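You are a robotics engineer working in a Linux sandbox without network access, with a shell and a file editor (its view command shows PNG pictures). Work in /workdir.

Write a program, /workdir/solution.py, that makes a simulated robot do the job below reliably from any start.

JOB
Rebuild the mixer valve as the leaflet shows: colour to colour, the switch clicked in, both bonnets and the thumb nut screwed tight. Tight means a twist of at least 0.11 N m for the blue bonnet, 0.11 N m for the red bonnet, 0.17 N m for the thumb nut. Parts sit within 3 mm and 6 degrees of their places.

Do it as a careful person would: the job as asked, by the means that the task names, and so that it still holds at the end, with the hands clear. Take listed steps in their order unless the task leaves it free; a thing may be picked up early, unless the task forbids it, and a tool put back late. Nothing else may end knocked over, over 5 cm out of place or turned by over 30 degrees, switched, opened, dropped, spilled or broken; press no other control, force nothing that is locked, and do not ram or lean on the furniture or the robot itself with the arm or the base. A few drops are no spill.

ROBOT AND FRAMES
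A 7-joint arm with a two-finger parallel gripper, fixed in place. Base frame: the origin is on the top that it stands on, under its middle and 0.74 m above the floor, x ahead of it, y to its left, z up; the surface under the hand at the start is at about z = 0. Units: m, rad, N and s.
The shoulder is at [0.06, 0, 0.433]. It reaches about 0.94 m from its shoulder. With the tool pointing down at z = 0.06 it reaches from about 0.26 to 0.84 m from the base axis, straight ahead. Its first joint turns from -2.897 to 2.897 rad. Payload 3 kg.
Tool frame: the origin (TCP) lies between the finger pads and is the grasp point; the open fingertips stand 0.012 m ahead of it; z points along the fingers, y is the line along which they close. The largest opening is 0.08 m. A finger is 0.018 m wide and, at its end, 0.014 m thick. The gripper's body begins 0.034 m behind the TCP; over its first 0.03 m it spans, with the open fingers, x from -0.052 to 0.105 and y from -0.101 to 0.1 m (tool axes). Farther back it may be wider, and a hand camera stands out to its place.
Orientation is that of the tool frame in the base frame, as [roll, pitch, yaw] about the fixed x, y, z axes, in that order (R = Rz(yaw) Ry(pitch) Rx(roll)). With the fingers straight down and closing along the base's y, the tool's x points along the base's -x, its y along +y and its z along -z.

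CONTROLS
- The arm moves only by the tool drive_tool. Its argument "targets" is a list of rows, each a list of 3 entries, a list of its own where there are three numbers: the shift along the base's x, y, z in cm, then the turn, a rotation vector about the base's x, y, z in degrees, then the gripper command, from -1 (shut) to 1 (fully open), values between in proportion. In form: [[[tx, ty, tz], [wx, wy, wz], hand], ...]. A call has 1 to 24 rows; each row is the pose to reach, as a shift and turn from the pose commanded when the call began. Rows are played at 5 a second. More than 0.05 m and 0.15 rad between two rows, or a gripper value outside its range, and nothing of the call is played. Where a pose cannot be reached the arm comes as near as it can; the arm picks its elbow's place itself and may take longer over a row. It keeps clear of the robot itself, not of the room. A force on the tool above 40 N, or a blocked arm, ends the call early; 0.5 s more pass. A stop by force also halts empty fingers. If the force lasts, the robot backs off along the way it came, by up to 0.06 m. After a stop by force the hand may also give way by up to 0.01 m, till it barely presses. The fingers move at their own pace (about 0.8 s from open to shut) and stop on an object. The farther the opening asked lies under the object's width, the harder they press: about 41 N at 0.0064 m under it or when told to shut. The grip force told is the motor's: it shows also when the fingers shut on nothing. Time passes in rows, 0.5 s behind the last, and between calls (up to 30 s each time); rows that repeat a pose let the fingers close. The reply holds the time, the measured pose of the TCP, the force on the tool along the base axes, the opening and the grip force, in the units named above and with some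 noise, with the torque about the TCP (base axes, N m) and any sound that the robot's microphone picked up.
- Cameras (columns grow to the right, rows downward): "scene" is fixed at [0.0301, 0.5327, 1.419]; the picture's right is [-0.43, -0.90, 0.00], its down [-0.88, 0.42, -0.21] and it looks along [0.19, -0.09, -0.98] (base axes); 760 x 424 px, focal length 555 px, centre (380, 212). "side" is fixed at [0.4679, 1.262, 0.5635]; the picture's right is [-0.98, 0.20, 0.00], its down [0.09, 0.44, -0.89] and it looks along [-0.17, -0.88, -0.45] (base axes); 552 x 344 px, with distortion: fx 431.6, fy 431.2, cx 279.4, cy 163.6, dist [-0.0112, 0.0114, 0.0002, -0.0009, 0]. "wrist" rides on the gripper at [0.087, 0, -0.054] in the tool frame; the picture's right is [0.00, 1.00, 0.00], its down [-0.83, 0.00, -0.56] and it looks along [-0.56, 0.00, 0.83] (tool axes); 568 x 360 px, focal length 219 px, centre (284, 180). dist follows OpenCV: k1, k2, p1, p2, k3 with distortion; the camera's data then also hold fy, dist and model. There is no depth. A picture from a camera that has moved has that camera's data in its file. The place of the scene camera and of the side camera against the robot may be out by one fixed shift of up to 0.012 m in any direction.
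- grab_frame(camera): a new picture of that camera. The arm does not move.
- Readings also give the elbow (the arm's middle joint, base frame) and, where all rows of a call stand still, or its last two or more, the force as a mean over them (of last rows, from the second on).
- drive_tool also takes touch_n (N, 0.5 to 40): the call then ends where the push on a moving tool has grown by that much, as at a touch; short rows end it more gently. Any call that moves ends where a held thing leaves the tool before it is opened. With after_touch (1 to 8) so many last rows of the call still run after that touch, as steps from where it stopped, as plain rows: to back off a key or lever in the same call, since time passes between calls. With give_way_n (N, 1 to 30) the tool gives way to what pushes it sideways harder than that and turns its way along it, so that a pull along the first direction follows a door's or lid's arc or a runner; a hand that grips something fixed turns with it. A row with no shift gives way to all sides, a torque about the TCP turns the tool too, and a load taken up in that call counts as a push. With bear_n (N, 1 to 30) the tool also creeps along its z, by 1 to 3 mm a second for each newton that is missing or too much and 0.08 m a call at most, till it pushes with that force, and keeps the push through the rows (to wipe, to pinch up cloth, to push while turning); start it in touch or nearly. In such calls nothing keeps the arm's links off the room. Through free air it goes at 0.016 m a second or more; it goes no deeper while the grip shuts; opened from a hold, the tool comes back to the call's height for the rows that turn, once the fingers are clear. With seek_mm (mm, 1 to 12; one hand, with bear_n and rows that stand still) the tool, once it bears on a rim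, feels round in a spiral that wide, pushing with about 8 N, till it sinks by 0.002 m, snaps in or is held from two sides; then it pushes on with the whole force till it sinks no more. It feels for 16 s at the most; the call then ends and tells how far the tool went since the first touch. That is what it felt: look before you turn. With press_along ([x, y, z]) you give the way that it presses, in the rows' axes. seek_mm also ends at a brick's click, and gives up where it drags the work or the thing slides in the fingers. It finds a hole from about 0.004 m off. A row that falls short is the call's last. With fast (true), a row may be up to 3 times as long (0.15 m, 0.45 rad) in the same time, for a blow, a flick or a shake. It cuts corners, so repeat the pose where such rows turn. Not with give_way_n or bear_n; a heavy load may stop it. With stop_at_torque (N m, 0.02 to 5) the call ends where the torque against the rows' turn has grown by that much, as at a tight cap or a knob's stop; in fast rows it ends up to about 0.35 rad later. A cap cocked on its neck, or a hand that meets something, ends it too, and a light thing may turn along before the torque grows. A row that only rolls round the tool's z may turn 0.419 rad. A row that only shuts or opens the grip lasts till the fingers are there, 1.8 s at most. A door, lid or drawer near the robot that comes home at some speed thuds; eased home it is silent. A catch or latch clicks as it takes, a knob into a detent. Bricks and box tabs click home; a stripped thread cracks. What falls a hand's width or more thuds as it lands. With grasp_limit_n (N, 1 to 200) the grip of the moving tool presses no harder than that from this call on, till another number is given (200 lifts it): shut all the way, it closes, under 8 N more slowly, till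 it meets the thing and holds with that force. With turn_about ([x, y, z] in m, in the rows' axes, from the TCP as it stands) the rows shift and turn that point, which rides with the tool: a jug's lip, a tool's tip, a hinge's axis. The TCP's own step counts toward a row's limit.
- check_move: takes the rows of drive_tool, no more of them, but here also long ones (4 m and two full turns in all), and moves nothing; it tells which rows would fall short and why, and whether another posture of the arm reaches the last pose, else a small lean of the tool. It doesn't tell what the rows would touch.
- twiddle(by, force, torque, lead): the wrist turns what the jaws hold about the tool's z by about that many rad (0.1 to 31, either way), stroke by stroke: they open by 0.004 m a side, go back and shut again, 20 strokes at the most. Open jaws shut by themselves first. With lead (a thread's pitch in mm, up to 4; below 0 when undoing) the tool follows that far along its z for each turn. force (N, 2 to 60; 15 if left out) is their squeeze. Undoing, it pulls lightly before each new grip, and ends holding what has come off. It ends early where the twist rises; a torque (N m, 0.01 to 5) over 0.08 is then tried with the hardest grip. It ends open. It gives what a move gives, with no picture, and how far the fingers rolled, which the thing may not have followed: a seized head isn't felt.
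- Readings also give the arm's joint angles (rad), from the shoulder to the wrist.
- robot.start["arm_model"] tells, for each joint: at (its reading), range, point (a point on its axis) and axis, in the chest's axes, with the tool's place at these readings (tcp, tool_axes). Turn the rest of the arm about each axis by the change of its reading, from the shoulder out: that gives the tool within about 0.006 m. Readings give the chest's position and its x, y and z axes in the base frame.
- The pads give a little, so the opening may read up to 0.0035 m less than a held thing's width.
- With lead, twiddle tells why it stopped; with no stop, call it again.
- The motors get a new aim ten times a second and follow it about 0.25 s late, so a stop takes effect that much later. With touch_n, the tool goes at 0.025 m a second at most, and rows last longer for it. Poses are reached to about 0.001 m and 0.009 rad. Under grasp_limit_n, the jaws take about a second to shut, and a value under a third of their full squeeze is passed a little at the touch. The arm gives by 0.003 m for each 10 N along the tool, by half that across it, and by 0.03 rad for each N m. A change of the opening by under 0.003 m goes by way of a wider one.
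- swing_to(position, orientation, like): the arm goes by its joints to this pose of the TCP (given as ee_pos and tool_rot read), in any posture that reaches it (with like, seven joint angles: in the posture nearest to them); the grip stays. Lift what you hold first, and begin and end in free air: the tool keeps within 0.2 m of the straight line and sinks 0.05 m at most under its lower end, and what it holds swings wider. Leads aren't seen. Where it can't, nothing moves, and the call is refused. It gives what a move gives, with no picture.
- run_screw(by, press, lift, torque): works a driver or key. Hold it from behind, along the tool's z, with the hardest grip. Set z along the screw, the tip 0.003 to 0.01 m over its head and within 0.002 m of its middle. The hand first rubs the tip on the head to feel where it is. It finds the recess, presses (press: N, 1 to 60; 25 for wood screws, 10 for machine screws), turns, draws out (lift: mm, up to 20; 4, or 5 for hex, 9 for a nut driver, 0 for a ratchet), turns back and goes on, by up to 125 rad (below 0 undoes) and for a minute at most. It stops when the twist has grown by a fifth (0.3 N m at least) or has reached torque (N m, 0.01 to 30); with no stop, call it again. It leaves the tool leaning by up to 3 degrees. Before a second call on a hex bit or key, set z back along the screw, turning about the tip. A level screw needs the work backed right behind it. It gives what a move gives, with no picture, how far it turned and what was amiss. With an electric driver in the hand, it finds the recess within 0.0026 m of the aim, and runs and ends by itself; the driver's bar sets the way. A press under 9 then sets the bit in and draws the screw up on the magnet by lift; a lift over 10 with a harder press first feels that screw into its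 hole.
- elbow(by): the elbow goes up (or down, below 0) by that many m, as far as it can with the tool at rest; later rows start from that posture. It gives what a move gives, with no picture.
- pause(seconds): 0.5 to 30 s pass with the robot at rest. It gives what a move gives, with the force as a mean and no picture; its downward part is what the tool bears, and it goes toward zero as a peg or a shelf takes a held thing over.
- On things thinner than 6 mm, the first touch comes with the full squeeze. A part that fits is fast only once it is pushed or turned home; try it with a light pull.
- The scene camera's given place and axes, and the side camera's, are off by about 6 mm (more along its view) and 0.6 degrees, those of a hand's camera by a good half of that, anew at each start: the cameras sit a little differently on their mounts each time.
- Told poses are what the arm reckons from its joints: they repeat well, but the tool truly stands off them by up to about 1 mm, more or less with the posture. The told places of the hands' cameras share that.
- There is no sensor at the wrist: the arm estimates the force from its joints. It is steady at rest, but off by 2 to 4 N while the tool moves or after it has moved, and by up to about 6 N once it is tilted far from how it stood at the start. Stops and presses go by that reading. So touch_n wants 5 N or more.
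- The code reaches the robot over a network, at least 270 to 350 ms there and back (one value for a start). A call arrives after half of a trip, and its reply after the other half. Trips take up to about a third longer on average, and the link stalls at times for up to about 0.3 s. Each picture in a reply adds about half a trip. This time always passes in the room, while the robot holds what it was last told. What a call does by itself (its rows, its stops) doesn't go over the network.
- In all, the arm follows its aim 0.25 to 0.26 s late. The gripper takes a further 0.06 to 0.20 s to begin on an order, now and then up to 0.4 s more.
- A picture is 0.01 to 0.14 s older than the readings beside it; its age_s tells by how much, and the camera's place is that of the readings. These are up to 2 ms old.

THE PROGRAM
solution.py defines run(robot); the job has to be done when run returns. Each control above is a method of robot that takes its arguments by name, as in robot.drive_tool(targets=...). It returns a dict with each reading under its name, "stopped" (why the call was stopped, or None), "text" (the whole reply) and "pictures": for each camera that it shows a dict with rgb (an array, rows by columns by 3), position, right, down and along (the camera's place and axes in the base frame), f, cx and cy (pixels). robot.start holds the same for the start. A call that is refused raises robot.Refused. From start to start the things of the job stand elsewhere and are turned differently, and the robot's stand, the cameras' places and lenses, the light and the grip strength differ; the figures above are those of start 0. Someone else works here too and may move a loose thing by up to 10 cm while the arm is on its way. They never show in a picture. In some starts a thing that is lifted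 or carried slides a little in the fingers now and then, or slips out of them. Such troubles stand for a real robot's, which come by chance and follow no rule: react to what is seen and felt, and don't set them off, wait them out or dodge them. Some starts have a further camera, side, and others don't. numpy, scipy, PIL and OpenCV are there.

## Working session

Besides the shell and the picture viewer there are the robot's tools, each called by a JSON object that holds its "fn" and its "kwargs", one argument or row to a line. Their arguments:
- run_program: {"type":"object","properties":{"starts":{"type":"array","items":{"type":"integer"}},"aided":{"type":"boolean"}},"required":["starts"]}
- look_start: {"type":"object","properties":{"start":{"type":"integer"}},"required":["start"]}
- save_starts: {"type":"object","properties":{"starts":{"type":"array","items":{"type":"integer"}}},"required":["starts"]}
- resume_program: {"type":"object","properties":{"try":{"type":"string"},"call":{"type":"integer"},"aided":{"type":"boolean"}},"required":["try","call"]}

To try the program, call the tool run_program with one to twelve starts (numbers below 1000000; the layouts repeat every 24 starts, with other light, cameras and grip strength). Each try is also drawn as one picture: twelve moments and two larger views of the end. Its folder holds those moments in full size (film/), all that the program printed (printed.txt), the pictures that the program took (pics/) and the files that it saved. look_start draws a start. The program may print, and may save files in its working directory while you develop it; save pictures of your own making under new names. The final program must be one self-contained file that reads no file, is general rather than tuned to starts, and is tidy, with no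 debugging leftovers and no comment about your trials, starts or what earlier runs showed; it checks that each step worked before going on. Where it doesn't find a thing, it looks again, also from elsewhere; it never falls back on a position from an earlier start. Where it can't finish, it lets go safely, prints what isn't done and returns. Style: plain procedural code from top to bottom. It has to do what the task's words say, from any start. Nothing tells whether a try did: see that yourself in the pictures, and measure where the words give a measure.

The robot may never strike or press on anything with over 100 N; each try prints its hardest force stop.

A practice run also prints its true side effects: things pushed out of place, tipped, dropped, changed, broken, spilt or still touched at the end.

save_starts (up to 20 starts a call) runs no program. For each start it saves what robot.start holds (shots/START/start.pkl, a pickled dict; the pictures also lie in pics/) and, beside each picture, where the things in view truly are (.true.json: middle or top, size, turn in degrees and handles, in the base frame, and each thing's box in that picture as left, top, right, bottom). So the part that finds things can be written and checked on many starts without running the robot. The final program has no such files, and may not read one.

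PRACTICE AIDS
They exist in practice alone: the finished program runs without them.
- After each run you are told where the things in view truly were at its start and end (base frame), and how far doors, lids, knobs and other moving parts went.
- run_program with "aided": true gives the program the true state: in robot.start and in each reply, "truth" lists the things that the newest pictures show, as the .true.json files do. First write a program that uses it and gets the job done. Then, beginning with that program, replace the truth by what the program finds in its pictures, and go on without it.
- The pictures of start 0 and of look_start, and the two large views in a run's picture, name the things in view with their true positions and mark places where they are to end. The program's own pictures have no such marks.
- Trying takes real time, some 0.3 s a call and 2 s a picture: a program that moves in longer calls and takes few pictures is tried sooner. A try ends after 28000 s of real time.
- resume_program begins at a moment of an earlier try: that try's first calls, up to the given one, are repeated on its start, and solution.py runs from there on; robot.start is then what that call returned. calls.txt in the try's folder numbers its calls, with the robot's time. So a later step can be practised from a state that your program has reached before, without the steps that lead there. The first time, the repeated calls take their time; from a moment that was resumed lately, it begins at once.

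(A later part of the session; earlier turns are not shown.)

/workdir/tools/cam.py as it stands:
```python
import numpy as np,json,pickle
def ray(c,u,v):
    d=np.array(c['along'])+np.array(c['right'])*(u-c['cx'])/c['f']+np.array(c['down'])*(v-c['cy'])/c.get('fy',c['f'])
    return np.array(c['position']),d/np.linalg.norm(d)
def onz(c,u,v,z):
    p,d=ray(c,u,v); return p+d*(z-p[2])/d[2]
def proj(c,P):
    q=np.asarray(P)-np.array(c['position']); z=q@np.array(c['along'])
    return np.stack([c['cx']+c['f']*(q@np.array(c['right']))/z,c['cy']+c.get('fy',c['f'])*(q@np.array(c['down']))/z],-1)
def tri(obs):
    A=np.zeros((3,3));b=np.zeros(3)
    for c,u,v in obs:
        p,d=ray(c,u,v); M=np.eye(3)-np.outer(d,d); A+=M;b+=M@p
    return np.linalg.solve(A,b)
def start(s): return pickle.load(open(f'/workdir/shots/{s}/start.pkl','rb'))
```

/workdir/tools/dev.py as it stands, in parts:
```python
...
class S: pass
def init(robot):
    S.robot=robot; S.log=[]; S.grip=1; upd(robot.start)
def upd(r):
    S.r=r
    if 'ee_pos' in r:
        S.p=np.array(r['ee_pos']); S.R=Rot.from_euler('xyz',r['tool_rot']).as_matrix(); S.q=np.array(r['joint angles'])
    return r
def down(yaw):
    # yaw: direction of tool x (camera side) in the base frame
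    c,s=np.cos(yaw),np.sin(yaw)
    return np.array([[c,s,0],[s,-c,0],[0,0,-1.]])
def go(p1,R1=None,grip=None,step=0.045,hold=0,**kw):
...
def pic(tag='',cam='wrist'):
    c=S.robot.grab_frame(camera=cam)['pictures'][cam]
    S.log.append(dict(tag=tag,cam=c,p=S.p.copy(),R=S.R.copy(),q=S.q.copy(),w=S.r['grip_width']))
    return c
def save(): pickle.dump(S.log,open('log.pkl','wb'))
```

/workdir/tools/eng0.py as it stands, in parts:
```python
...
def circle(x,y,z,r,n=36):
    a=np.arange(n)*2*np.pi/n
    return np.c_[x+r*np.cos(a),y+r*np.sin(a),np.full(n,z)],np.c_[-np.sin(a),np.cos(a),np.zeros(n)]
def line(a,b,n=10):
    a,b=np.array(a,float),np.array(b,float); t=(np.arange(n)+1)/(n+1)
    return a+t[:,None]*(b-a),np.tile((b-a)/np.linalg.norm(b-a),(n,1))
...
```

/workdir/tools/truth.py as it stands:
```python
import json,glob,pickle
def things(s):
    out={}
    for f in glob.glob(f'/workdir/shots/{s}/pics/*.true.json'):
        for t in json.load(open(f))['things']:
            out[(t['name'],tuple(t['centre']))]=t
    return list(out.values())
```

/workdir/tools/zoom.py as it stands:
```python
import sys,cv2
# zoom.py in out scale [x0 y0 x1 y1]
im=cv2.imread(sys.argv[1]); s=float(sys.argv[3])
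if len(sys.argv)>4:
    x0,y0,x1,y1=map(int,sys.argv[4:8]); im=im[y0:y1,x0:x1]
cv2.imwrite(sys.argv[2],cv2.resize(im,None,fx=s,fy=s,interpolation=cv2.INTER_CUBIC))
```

View /workdir/tmp/a.png

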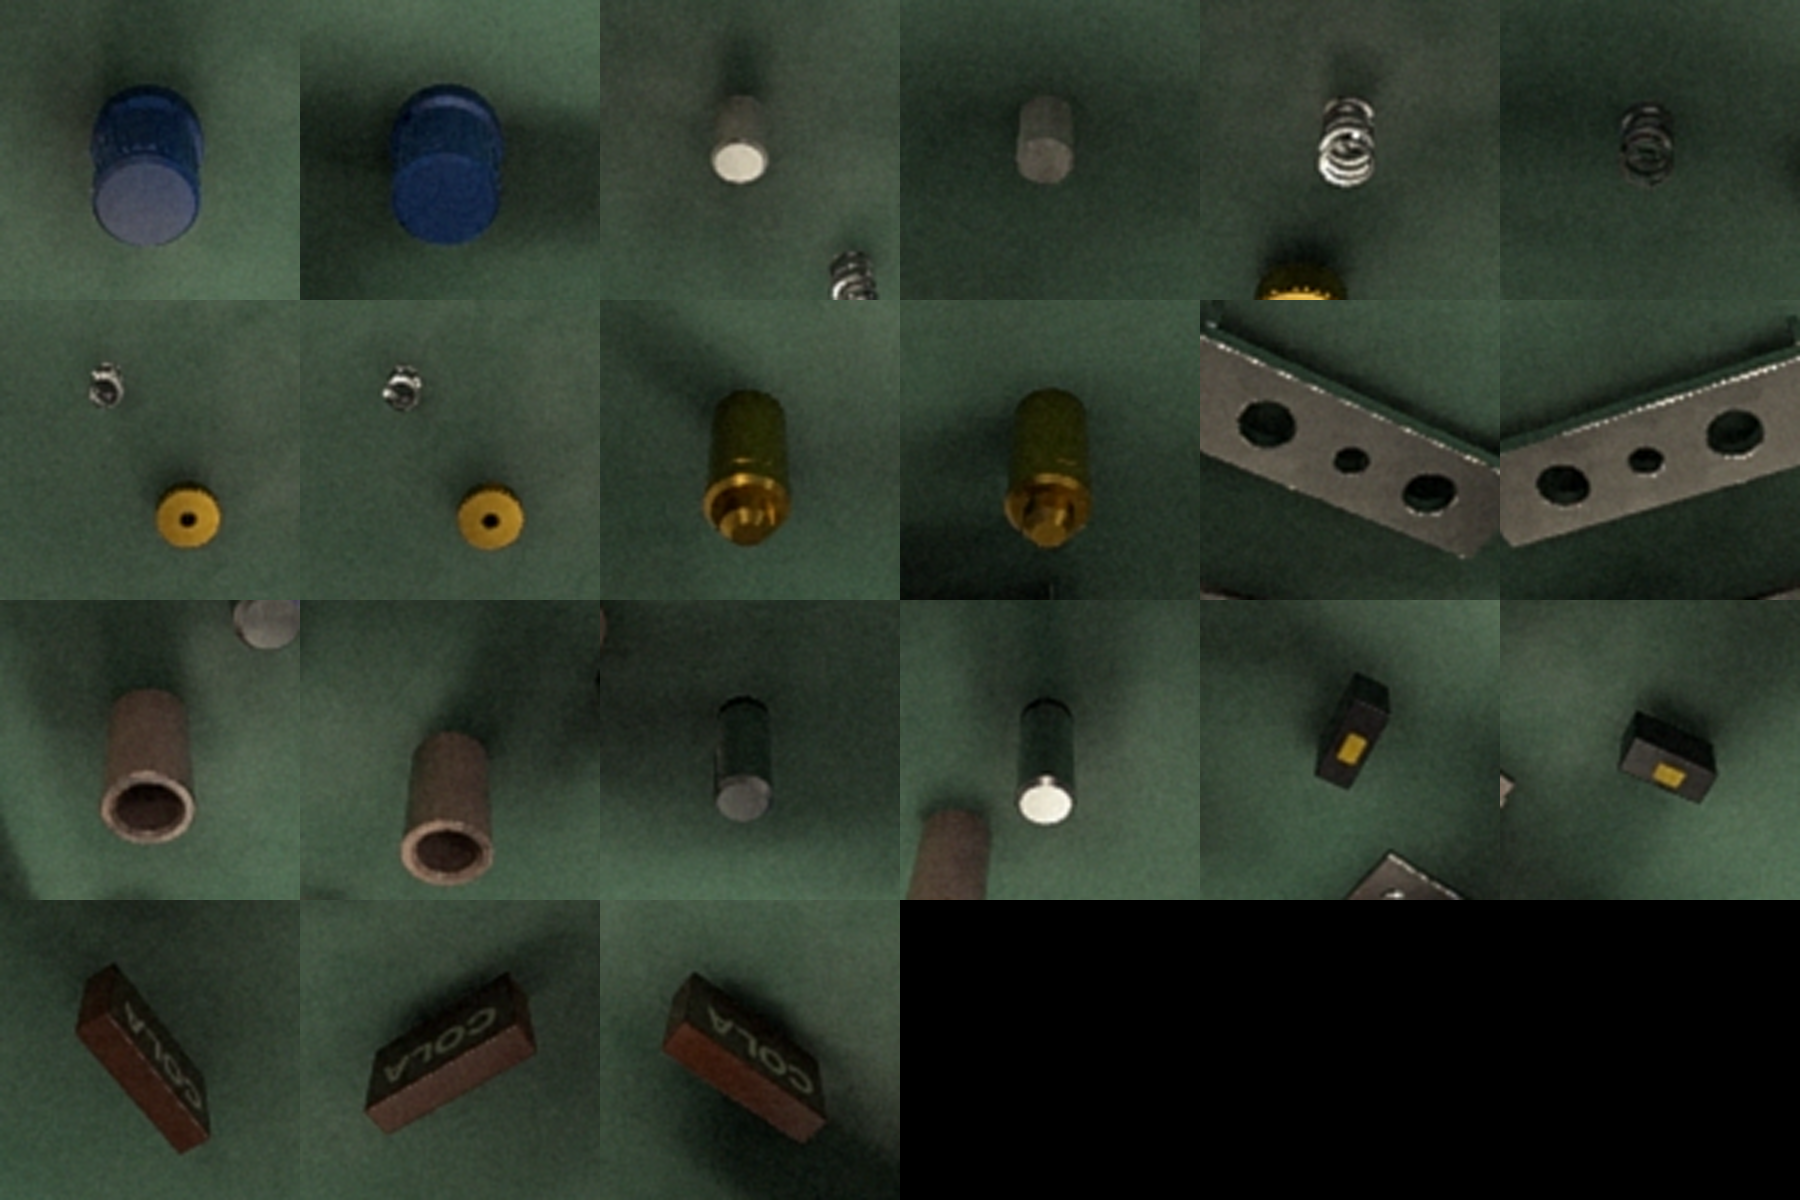

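View /workdir/tmp/b.png

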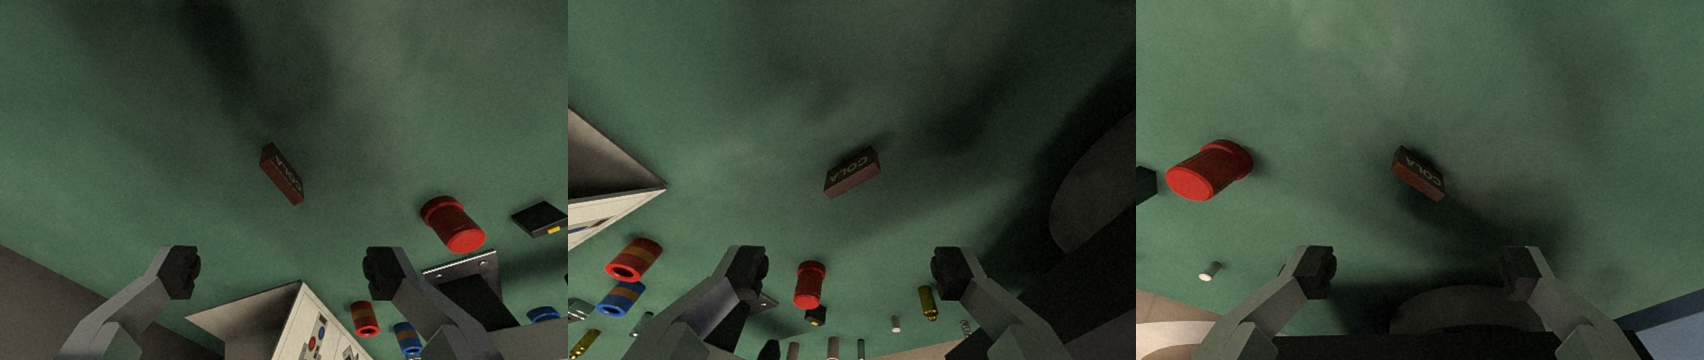

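```bash
cd /workdir; python3 - <<'E'
import sys; sys.path.insert(0,'tools')
from truth import *
from cam import *
for s in range(24):
    T=things(s); d=start(s)
    r=sorted([(round(float(np.hypot(t['centre'][0]-0.06,t['centre'][1])),3),t['name'].split()[-1]) for t in T])
    P=np.array([t['centre'][:2] for t in T]); D=np.linalg.norm(P[:,None]-P,axis=2)+np.eye(len(P))
    print(s,len(T),r[:3],r[-3:],'mind %.3f'%D.min(),d['arm_model']['point'][0],d['chest position'], 'az %.0f..%.0f'%(np.degrees(np.arctan2(P[:,1],P[:,0]-.06)).min(),np.degrees(np.arctan2(P[:,1],P[:,0]-.06)).max()))
import cv2
ims=[cv2.imread(f'shots/{i}/pics/000_side.png') for i in range(12)]
cv2.imwrite('tmp/a.png',np.vstack([np.hstack(ims[i*3:i*3+3]) for i in range(4)]))
E
```

```text
0 16 [(0.23, 'tile'), (0.23, 'tube'), (0.31, 'piston')] [(0.728, 'piston'), (0.78, 'spring'), (0.837, 'nut')] mind 0.046 [0.06, 0.0, 0.0] [0.0001, -0.0, 0.433] az 13..71
1 16 [(0.151, 'tile'), (0.21, 'spring'), (0.284, 'core')] [(0.744, 'sleeve'), (0.76, 'piston'), (0.85, 'tube')] mind 0.038 [0.06, 0.0, 0.0] [-0.0, 0.0002, 0.433] az -48..-13
2 16 [(0.235, 'piston'), (0.239, 'tile'), (0.276, 'tube')] [(0.707, 'spring'), (0.707, 'yoke'), (0.779, 'tube')] mind 0.038 [0.06, 0.0, 0.0] [0.0001, -0.0, 0.4332] az 5..73
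3 16 [(0.132, 'tube'), (0.219, 'tile'), (0.253, 'core')] [(0.692, 'yoke'), (0.695, 'core'), (0.758, 'spring')] mind 0.049 [0.06, 0.0, 0.0] [-0.0, 0.0001, 0.433] az -11..60
4 16 [(0.119, 'core'), (0.265, 'tile'), (0.309, 'piston')] [(0.651, 'piston'), (0.729, 'tube'), (0.74, 'spring')] mind 0.043 [0.06, 0.0, 0.0] [0.0001, 0.0, 0.4329] az 11..87
5 16 [(0.145, 'tube'), (0.199, 'core'), (0.209, 'spring')] [(0.656, 'core'), (0.666, 'tube'), (0.692, 'yoke')] mind 0.045 [0.06, 0.0, 0.0] [-0.0001, -0.0002, 0.433] az -87..-20
6 16 [(0.125, 'tile'), (0.257, 'tube'), (0.303, 'piston')] [(0.655, 'spring'), (0.703, 'yoke'), (0.709, 'tube')] mind 0.043 [0.06, 0.0, 0.0] [-0.0, 0.0, 0.4328] az -28..40
7 16 [(0.304, 'spring'), (0.327, 'tile'), (0.331, 'coil')] [(0.712, 'yoke'), (0.741, 'tube'), (0.747, 'spring')] mind 0.046 [0.06, 0.0, 0.0] [0.0001, 0.0, 0.4329] az -4..48
8 16 [(0.161, 'tile'), (0.246, 'spring'), (0.284, 'tube')] [(0.695, 'piston'), (0.695, 'yoke'), (0.715, 'tube')] mind 0.047 [0.06, 0.0, 0.0] [0.0, -0.0, 0.4331] az -23..38
9 16 [(0.136, 'tile'), (0.158, 'tube'), (0.281, 'spring')] [(0.684, 'piston'), (0.697, 'core'), (0.738, 'tube')] mind 0.042 [0.06, 0.0, 0.0] [0.0001, -0.0, 0.433] az -7..54
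10 16 [(0.143, 'piston'), (0.148, 'tile'), (0.205, 'spring')] [(0.68, 'tube'), (0.683, 'yoke'), (0.687, 'spring')] mind 0.042 [0.06, 0.0, 0.0] [0.0001, 0.0001, 0.433] az -7..43
11 16 [(0.182, 'tile'), (0.208, 'spring'), (0.22, 'coil')] [(0.599, 'spring'), (0.628, 'yoke'), (0.662, 'tube')] mind 0.053 [0.06, 0.0, 0.0] [-0.0001, -0.0001, 0.4331] az -39..32
12 16 [(0.171, 'tube'), (0.207, 'core'), (0.261, 'tile')] [(0.68, 'yoke'), (0.753, 'spring'), (0.777, 'tube')] mind 0.046 [0.06, 0.0, 0.0] [-0.0001, -0.0002, 0.4333] az -40..42
13 16 [(0.178, 'tile'), (0.18, 'piston'), (0.225, 'spring')] [(0.642, 'spring'), (0.668, 'yoke'), (0.767, 'tube')] mind 0.045 [0.06, 0.0, 0.0] [0.0, -0.0001, 0.433] az -29..37
14 16 [(0.166, 'tile'), (0.191, 'tube'), (0.271, 'piston')] [(0.757, 'piston'), (0.773, 'tube'), (0.842, 'spring')] mind 0.049 [0.06, 0.0, 0.0] [0.0001, -0.0001, 0.4329] az -10..31
15 16 [(0.216, 'spring'), (0.239, 'tube'), (0.285, 'yoke')] [(0.748, 'piston'), (0.783, 'spring'), (0.844, 'tube')] mind 0.056 [0.06, 0.0, 0.0] [0.0001, 0.0, 0.433] az -44..-4
16 16 [(0.183, 'tile'), (0.233, 'spring'), (0.263, 'tube')] [(0.704, 'yoke'), (0.776, 'spring'), (0.804, 'tube')] mind 0.043 [0.06, 0.0, 0.0] [-0.0, -0.0, 0.4328] az 12..66
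17 16 [(0.125, 'tube'), (0.204, 'piston'), (0.214, 'tile')] [(0.669, 'spring'), (0.678, 'core'), (0.696, 'piston')] mind 0.051 [0.06, 0.0, 0.0] [-0.0, -0.0, 0.433] az -33..55
18 16 [(0.243, 'spring'), (0.307, 'piston'), (0.314, 'tile')] [(0.699, 'core'), (0.769, 'yoke'), (0.823, 'spring')] mind 0.048 [0.06, 0.0, 0.0] [0.0001, -0.0, 0.4331] az 20..61
19 16 [(0.159, 'piston'), (0.163, 'tile'), (0.21, 'tube')] [(0.687, 'spring'), (0.697, 'yoke'), (0.727, 'tube')] mind 0.038 [0.06, 0.0, 0.0] [-0.0001, -0.0001, 0.433] az -68..-14
20 16 [(0.146, 'spring'), (0.222, 'core'), (0.224, 'yoke')] [(0.701, 'piston'), (0.702, 'tile'), (0.763, 'tube')] mind 0.048 [0.06, 0.0, 0.0] [-0.0001, 0.0001, 0.4331] az -19..48
21 16 [(0.202, 'spring'), (0.232, 'tile'), (0.246, 'tube')] [(0.668, 'piston'), (0.678, 'tube'), (0.743, 'spring')] mind 0.041 [0.06, 0.0, 0.0] [0.0, -0.0001, 0.4331] az -86..-31
22 16 [(0.116, 'tube'), (0.201, 'tile'), (0.226, 'core')] [(0.695, 'core'), (0.723, 'piston'), (0.772, 'tube')] mind 0.055 [0.06, 0.0, 0.0] [-0.0, 0.0, 0.4328] az -24..42
23 16 [(0.151, 'tile'), (0.229, 'tube'), (0.281, 'bonnet')] [(0.703, 'core'), (0.732, 'tube'), (0.757, 'spring')] mind 0.036 [0.06, 0.0, 0.0] [-0.0, -0.0001, 0.4331] az 27..87
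```

View /workdir/tmp/a.png

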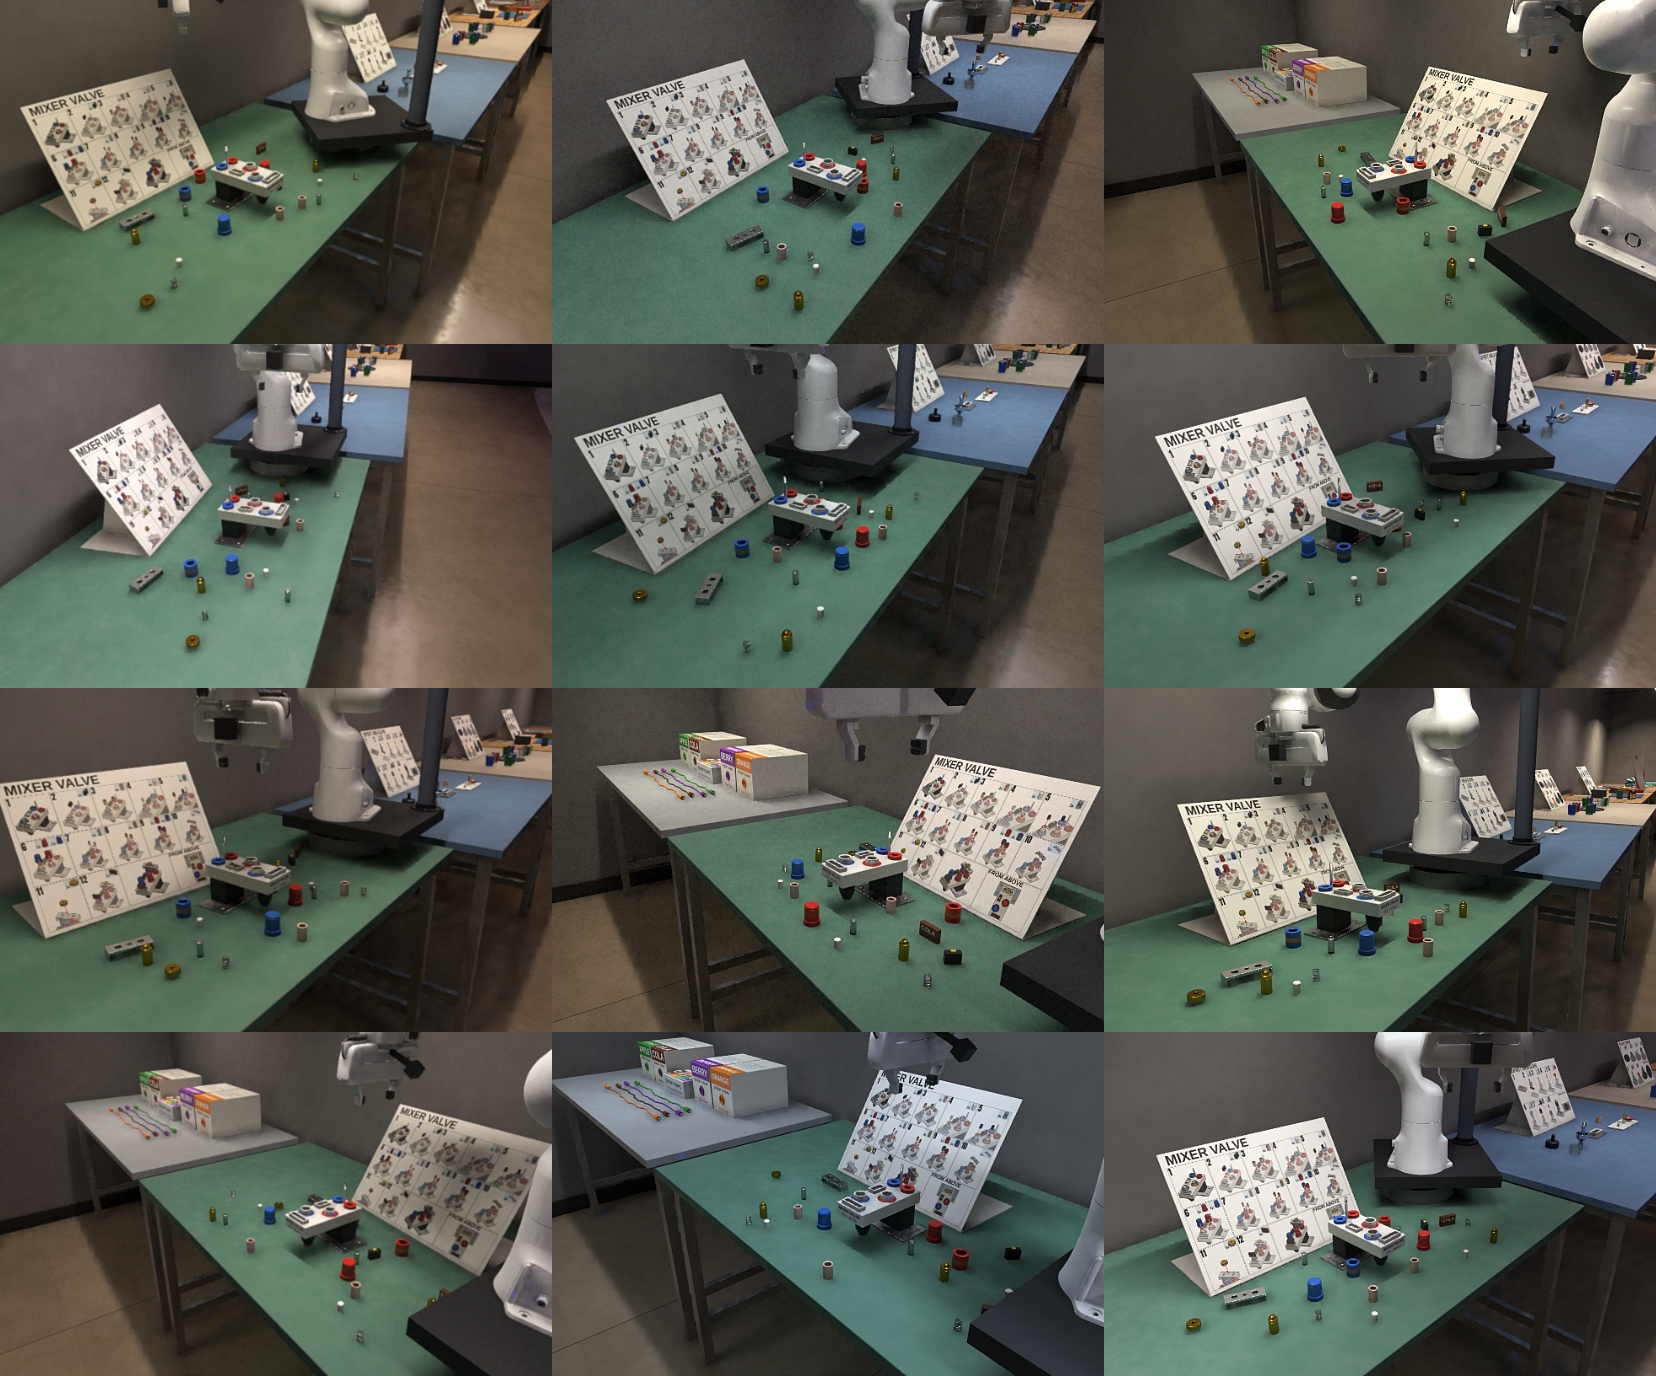

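```bash
cd /workdir; python3 - <<'E'
import sys; sys.path.insert(0,'tools')
from truth import *
from cam import *
import cv2
np.set_printoptions(precision=3,suppress=True)
P=start(0)['pictures']; s,sc=P['side'],P['scene']
for uv in [(474,228),(668,295),(545,360)]: print(onz(sc,*uv,0.1))
print(tri([(sc,474,228),(s,333,140)]),tri([(sc,545,360),(s,432,128)]))
P=start(5)['pictures']; s,sc=P['side'],P['scene']
out=[]
for k in range(24):
    c=start(k)['pictures']['scene']
    xs=np.arange(-0.15,0.95,0.002); ys=np.arange(0.85,-0.85,-0.002)
    T=things(k); m=np.mean([t['centre'] for t in T],0); az=np.arctan2(m[1],m[0]-.06)
    a,b=np.meshgrid(np.arange(-0.15,1.0,0.002),np.arange(0.4,-0.4,-0.002))
    W=np.stack([.06+a*np.cos(az)-b*np.sin(az),a*np.sin(az)+b*np.cos(az),0*a+.01],-1)
    uv=proj(c,W).astype(np.float32); im=cv2.remap(c['rgb'][...,::-1].copy(),uv[...,0],uv[...,1],cv2.INTER_CUBIC)
    im=np.clip(im*1.3,0,255).astype(np.uint8)
    def px(p):
        d=np.array(p[:2])-[.06,0]; return (int((d[0]*np.cos(az)+d[1]*np.sin(az)+.15)/.002),int((.4-(-d[0]*np.sin(az)+d[1]*np.cos(az)))/.002))
    for r in (.2,.774,.85): cv2.circle(im,px([.06,0]),int(r/.002),(0,255,255),1)
    for t in T: cv2.circle(im,px(t['centre']),9,(255,0,255),1)
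    cv2.line(im,px([.06,0]),px([.2,0]),(0,0,255),1)
    cv2.putText(im,str(k),(5,25),0,.8,(255,255,255),2)
    out.append(im)
for j in (0,1): cv2.imwrite(f'tmp/{"ab"[j]}.png',np.vstack([np.hstack(out[j*12+i*3:j*12+i*3+3]) for i in range(4)]))
E
```

```text
[0.158 0.22  0.1  ]
[-0.181 -0.118  0.1  ]
[-0.186  0.216  0.1  ]
[0.137 0.23  0.1  ] [-0.187  0.216  0.098]
```

View /workdir/tmp/a.png

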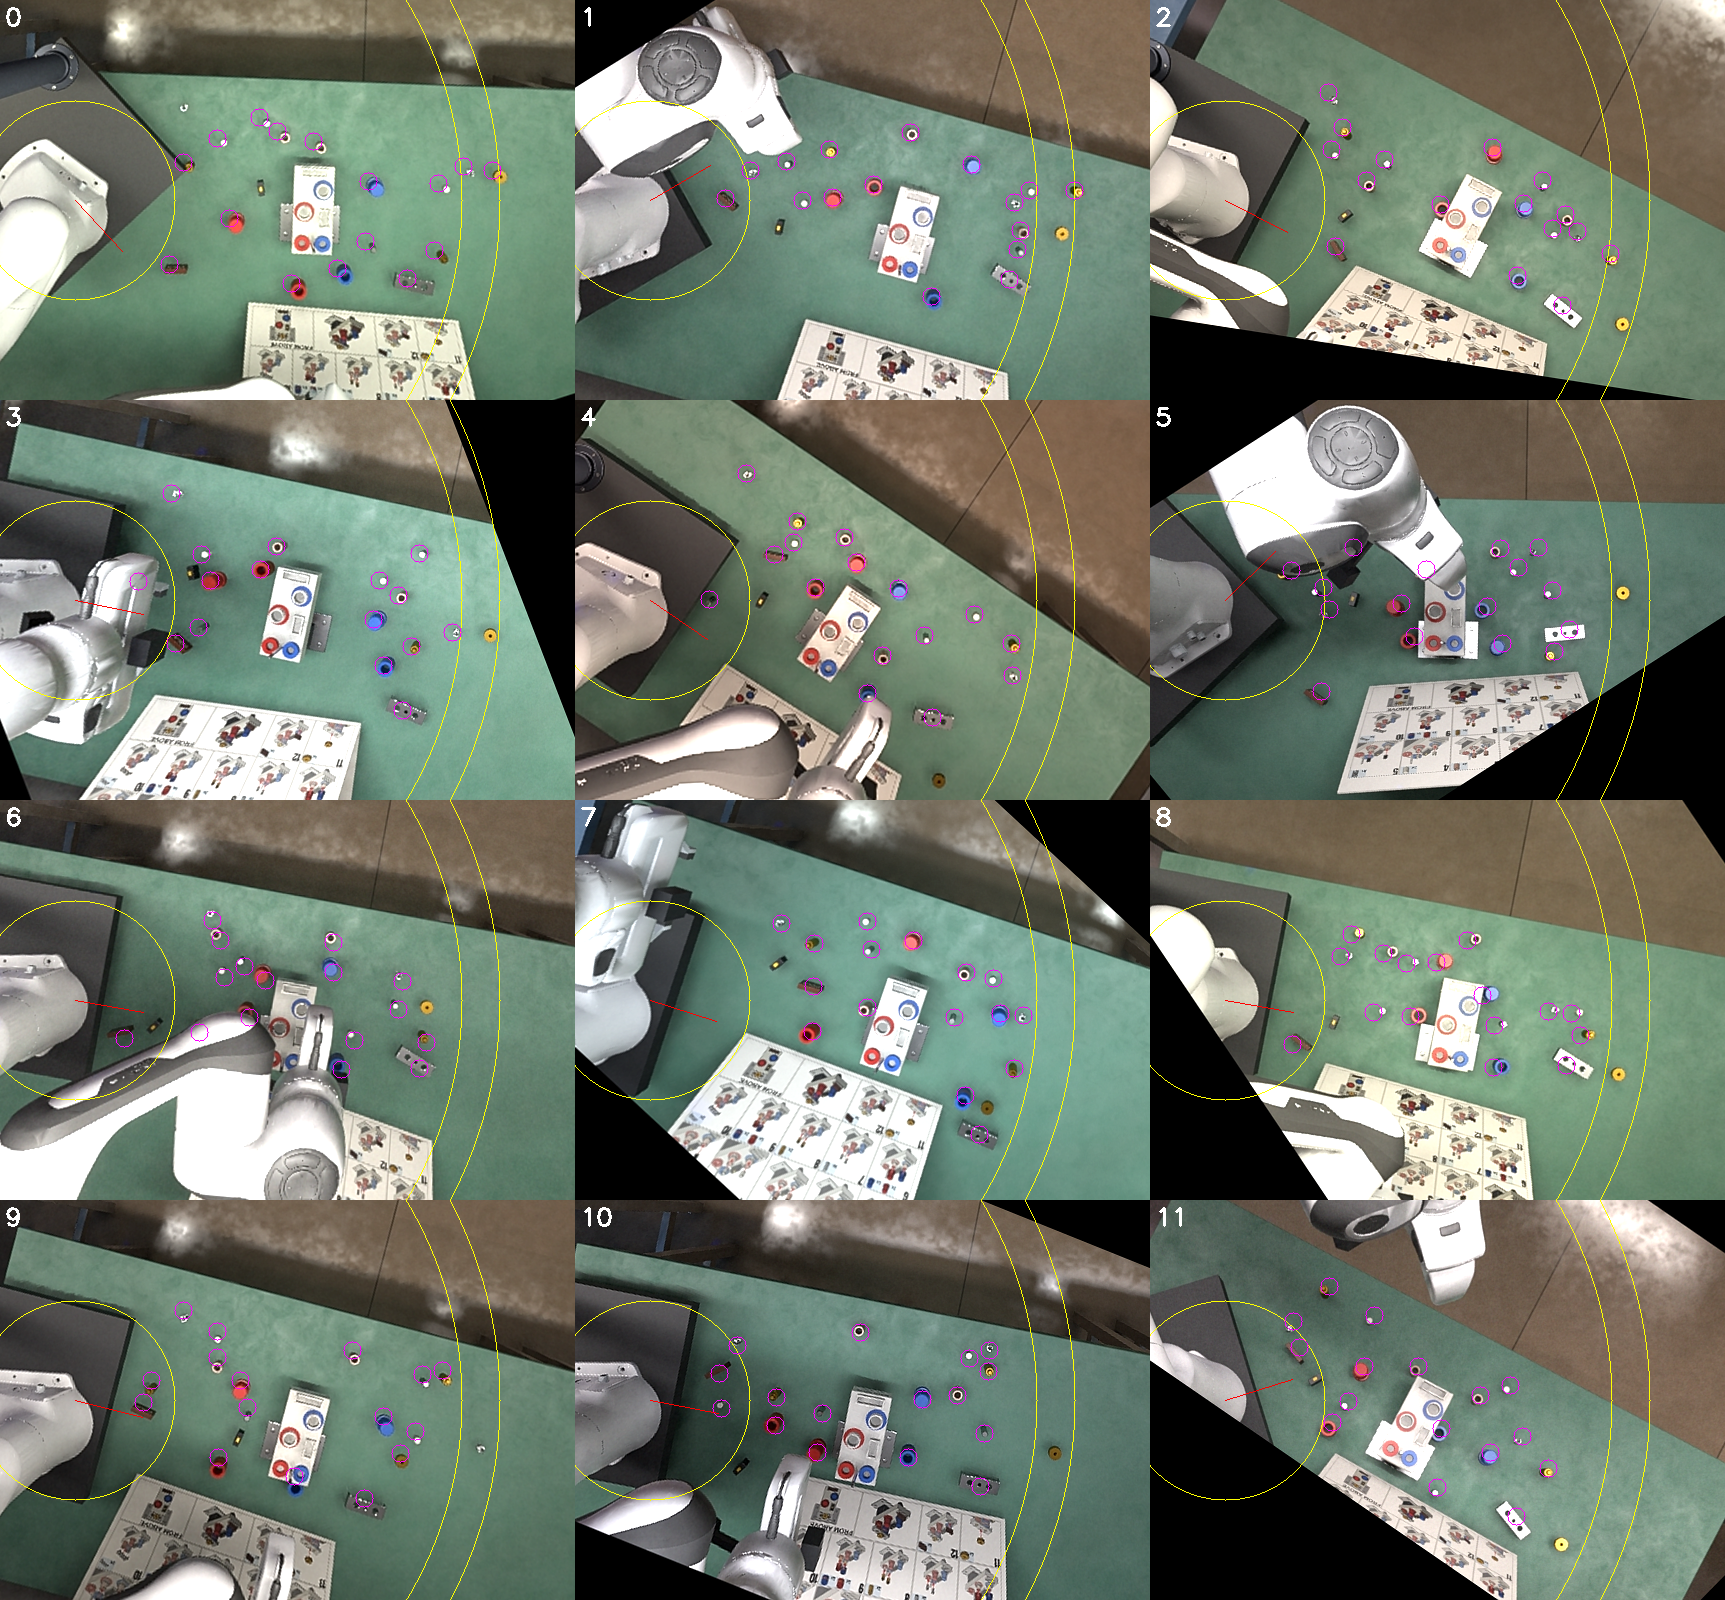

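View /workdir/tmp/b.png

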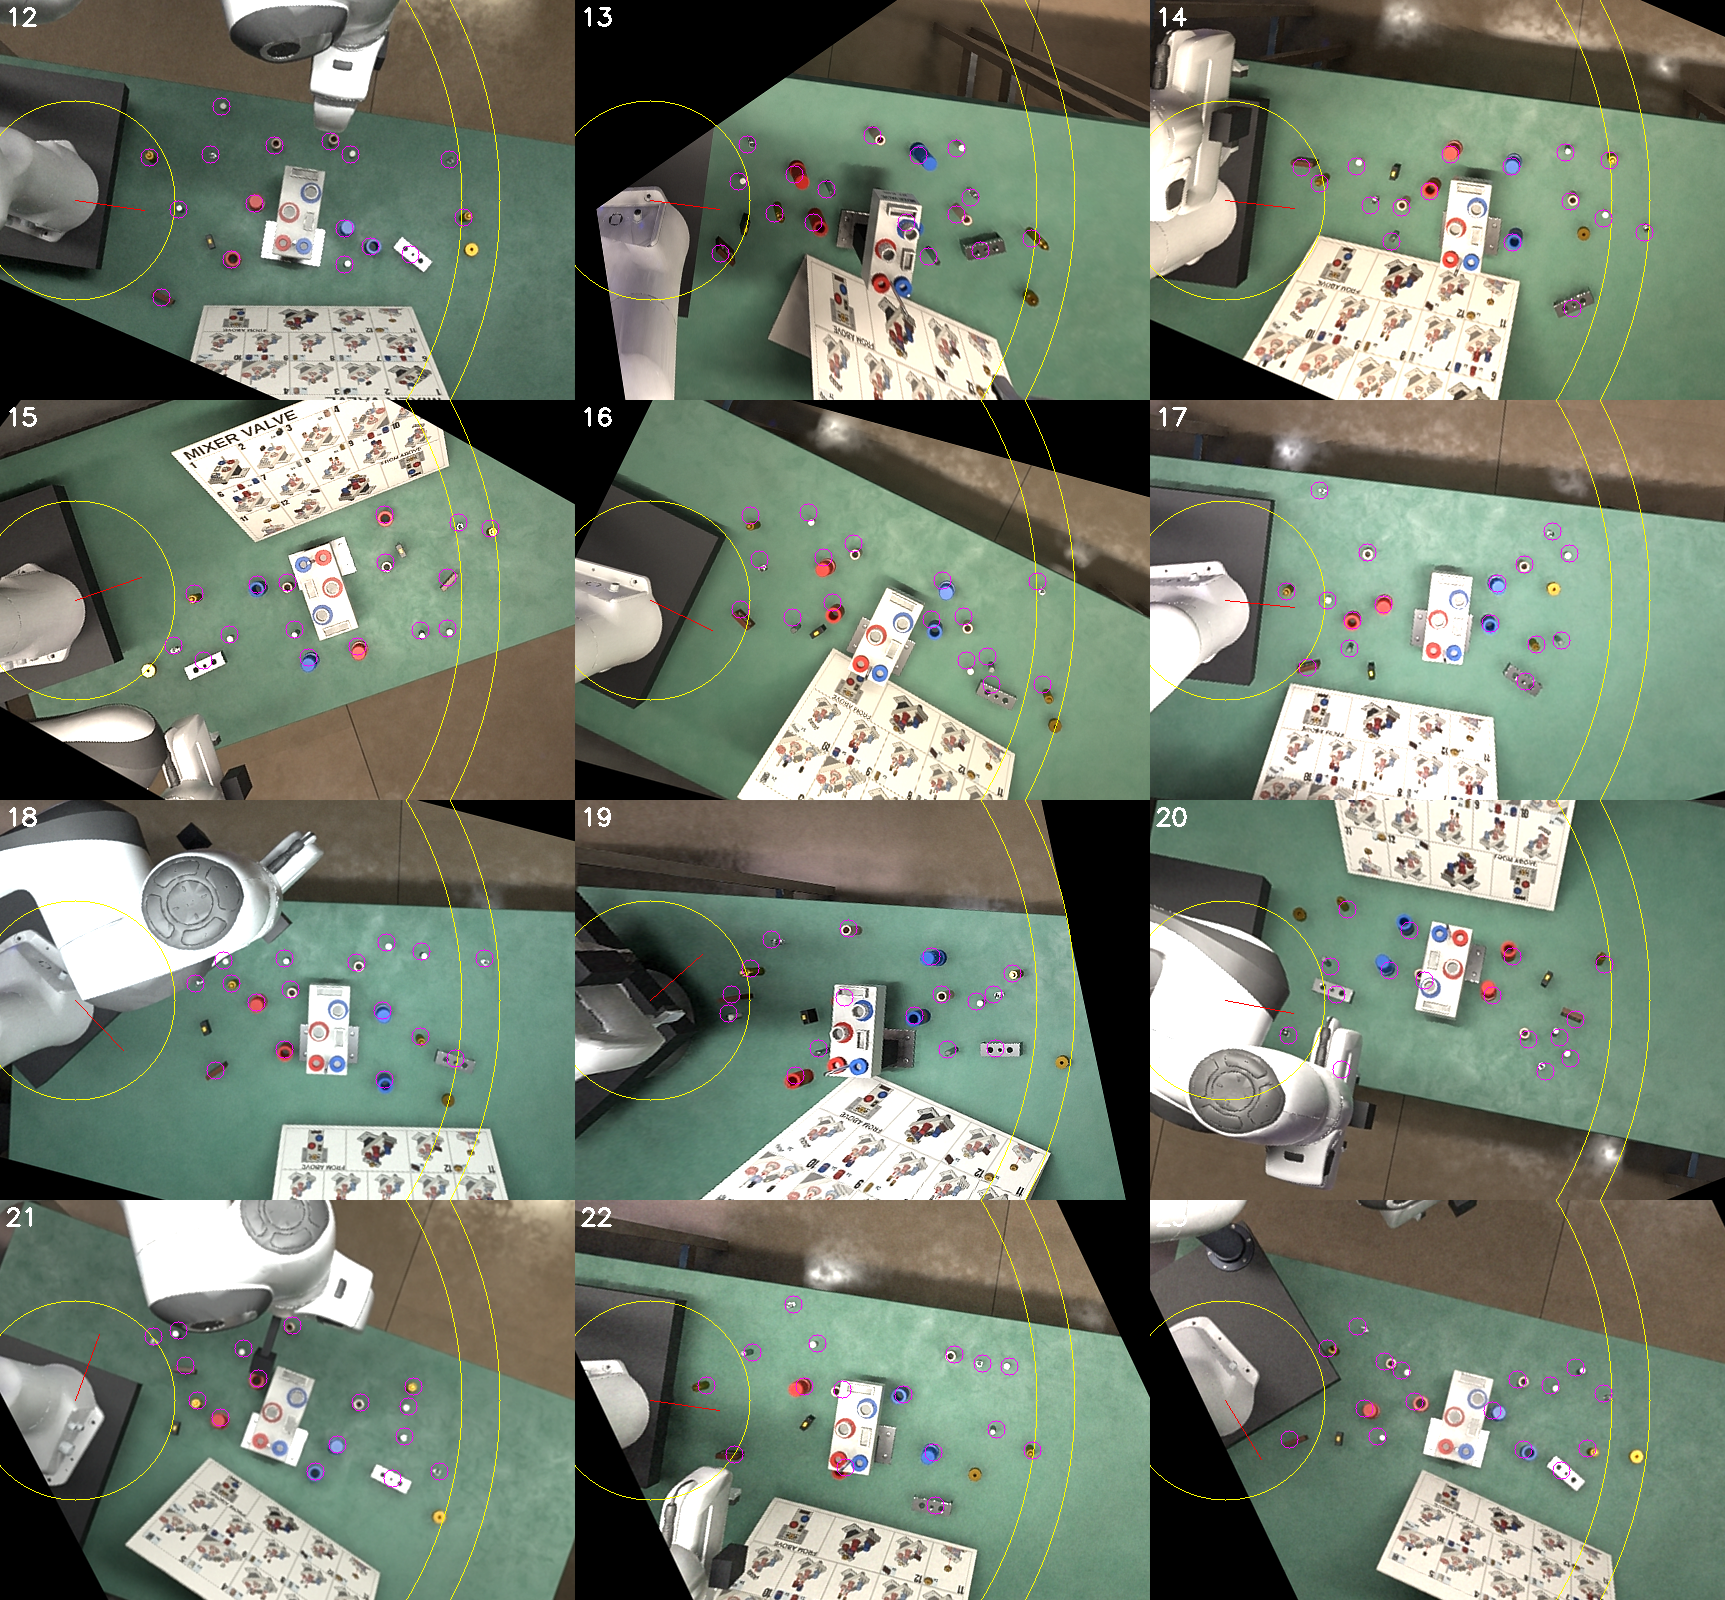

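```bash
cd /workdir
cat >> tools/dev.py <<'E'
def kin_init(start):
    m=start['arm_model']; S.q0=np.array(m['at']); S.lim=np.array(m['range']); S.pt=np.array(m['point'])+start['chest position']
    S.ax=np.array(m['axis']); S.ax/=np.linalg.norm(S.ax,axis=1)[:,None]; S.t0=np.array(m['tcp'])+start['chest position']; S.R0=Rot.from_matrix(np.array(m['tool_axes']).T).as_matrix()
def fk(q):
    R=np.eye(3); t=np.zeros(3); pts=[];axs=[]
    for i in range(7):
        pts.append(R@S.pt[i]+t); axs.append(R@S.ax[i])
        Ri=Rot.from_rotvec(S.ax[i]*(q[i]-S.q0[i])).as_matrix()
        t=t+R@(S.pt[i]-Ri@S.pt[i]); R=R@Ri
    return R@S.t0+t,R@S.R0,np.array(pts),np.array(axs)
def ik(p,R,q=None):
    az=np.arctan2(p[1],p[0]-.06)
    if q is None:
        yaw=np.arctan2(R[1,0],R[0,0]); q7=(az+np.pi-yaw+0.8+np.pi)%(2*np.pi)-np.pi-0.8
        q=np.array([az,0.4,0,2.2,0,0.6,q7])
    q=np.array(q,float)
    for it in range(200):
        t,Rq,pts,axs=fk(q); e=np.r_[p-t,0.2*Rot.from_matrix(R@Rq.T).as_rotvec()]
        J=np.vstack([np.cross(axs,t-pts).T,0.2*axs.T]); Ji=J.T@np.linalg.inv(J@J.T+1e-4*np.eye(6))
        g=-q*np.array([0,0,.3,0,.1,0,0])*(it<150)
        dq=Ji@e+g-np.linalg.pinv(J)@J@g; dq*=min(1,0.3/np.abs(dq).max()); q=np.clip(q+dq,S.lim[:,0]+.02,S.lim[:,1]-.02); q[3]=max(q[3],.5)
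    return q,np.linalg.norm(e)
def tilted(yaw,tilt):
    # tilt>0: the hand leans toward the camera's side (+x)
    return down(yaw)@Rot.from_rotvec([0,-tilt,0]).as_matrix()
def swing(p,R,q=None):
    if q is None: q,e=ik(np.array(p),R); print('ik',q,round(e,4))
    try:
        t=time.time(); t0=S.r['time_s']; r=upd(S.robot.swing_to(position=list(p),orientation=list(Rot.from_matrix(R).as_euler('xyz')),like=list(q)))
        print('swung',S.q,S.p-p,r['stopped'],round(time.time()-t,1),round(r['time_s']-t0,1)); return r
    except S.robot.Refused as ex: print('refused',ex)
E
cat > solution.py <<'E'
import sys; sys.path.insert(0,'/workdir/tools')
from dev import *
def chk(p1,R1):
    w=Rot.from_matrix(R1@S.R.T).as_rotvec(); d=np.array(p1)-S.p
    r=S.robot.check_move(targets=[[list(d*100),list(np.degrees(w)),1]]); print('CHECK',{k:v for k,v in r.items() if k!='truth'})
def run(robot):
    init(robot); kin_init(robot.start)
    side=robot.start['pictures']['side']; print(side['position'])
    c=side['position']+side['along']*0.6; print(c)
    c[2]=0.25
    yaw0=np.arctan2(side['along'][1],side['along'][0])
    for a in (180,90,0):
        r=swing(c,down(yaw0+np.radians(a))); pic('hand','side')
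        if a==180: print(r['text'])
    az=np.radians(78); u=np.array([np.cos(az),np.sin(az),0]); o=np.array([.06,0,0]); Z=np.array([0,0,1.])
    az=np.radians(52); u=np.array([np.cos(az),np.sin(az),0])
    R=tilted(az+np.pi,np.radians(35))
    swing(o+u*.8+Z*.15,R)
    for r,z in [(.84,.08),(.85,.07),(.86,.06)]:
        chk(o+u*r+Z*z,R); go(o+u*r+Z*z,R,hold=2); print(r,z,S.p-(o+u*r+Z*z),S.q,S.r['contact_force'],np.degrees(Rot.from_matrix(R@S.R.T).as_rotvec()))
    go(o+u*.7+Z*.25,R)
    for az,cam in [(-30,0),(-10,1)]:
        az=np.radians(az); u=np.array([np.cos(az),np.sin(az),0])
        R=tilted(az,np.radians(45)) if cam==0 else tilted(az+np.pi,np.radians(-45))
        swing(o+u*.35+Z*.35,down(az+np.pi*cam))
        swing(o+u*.25+Z*.15,R)
        for r,z in [(.2,.08),(.15,.04),(.125,.03)]:
            chk(o+u*r+Z*z,R); go(o+u*r+Z*z,R,hold=2,touch_n=10); print(r,z,S.p-(o+u*r+Z*z),S.q,S.r['contact_force'],np.degrees(Rot.from_matrix(R@S.R.T).as_rotvec()))
        pic('near'); pic('near','side')
        go(o+u*.25+Z*.15,R); go(o+u*.35+Z*.3,R)
    save()
E
```

```text
(no output)
```

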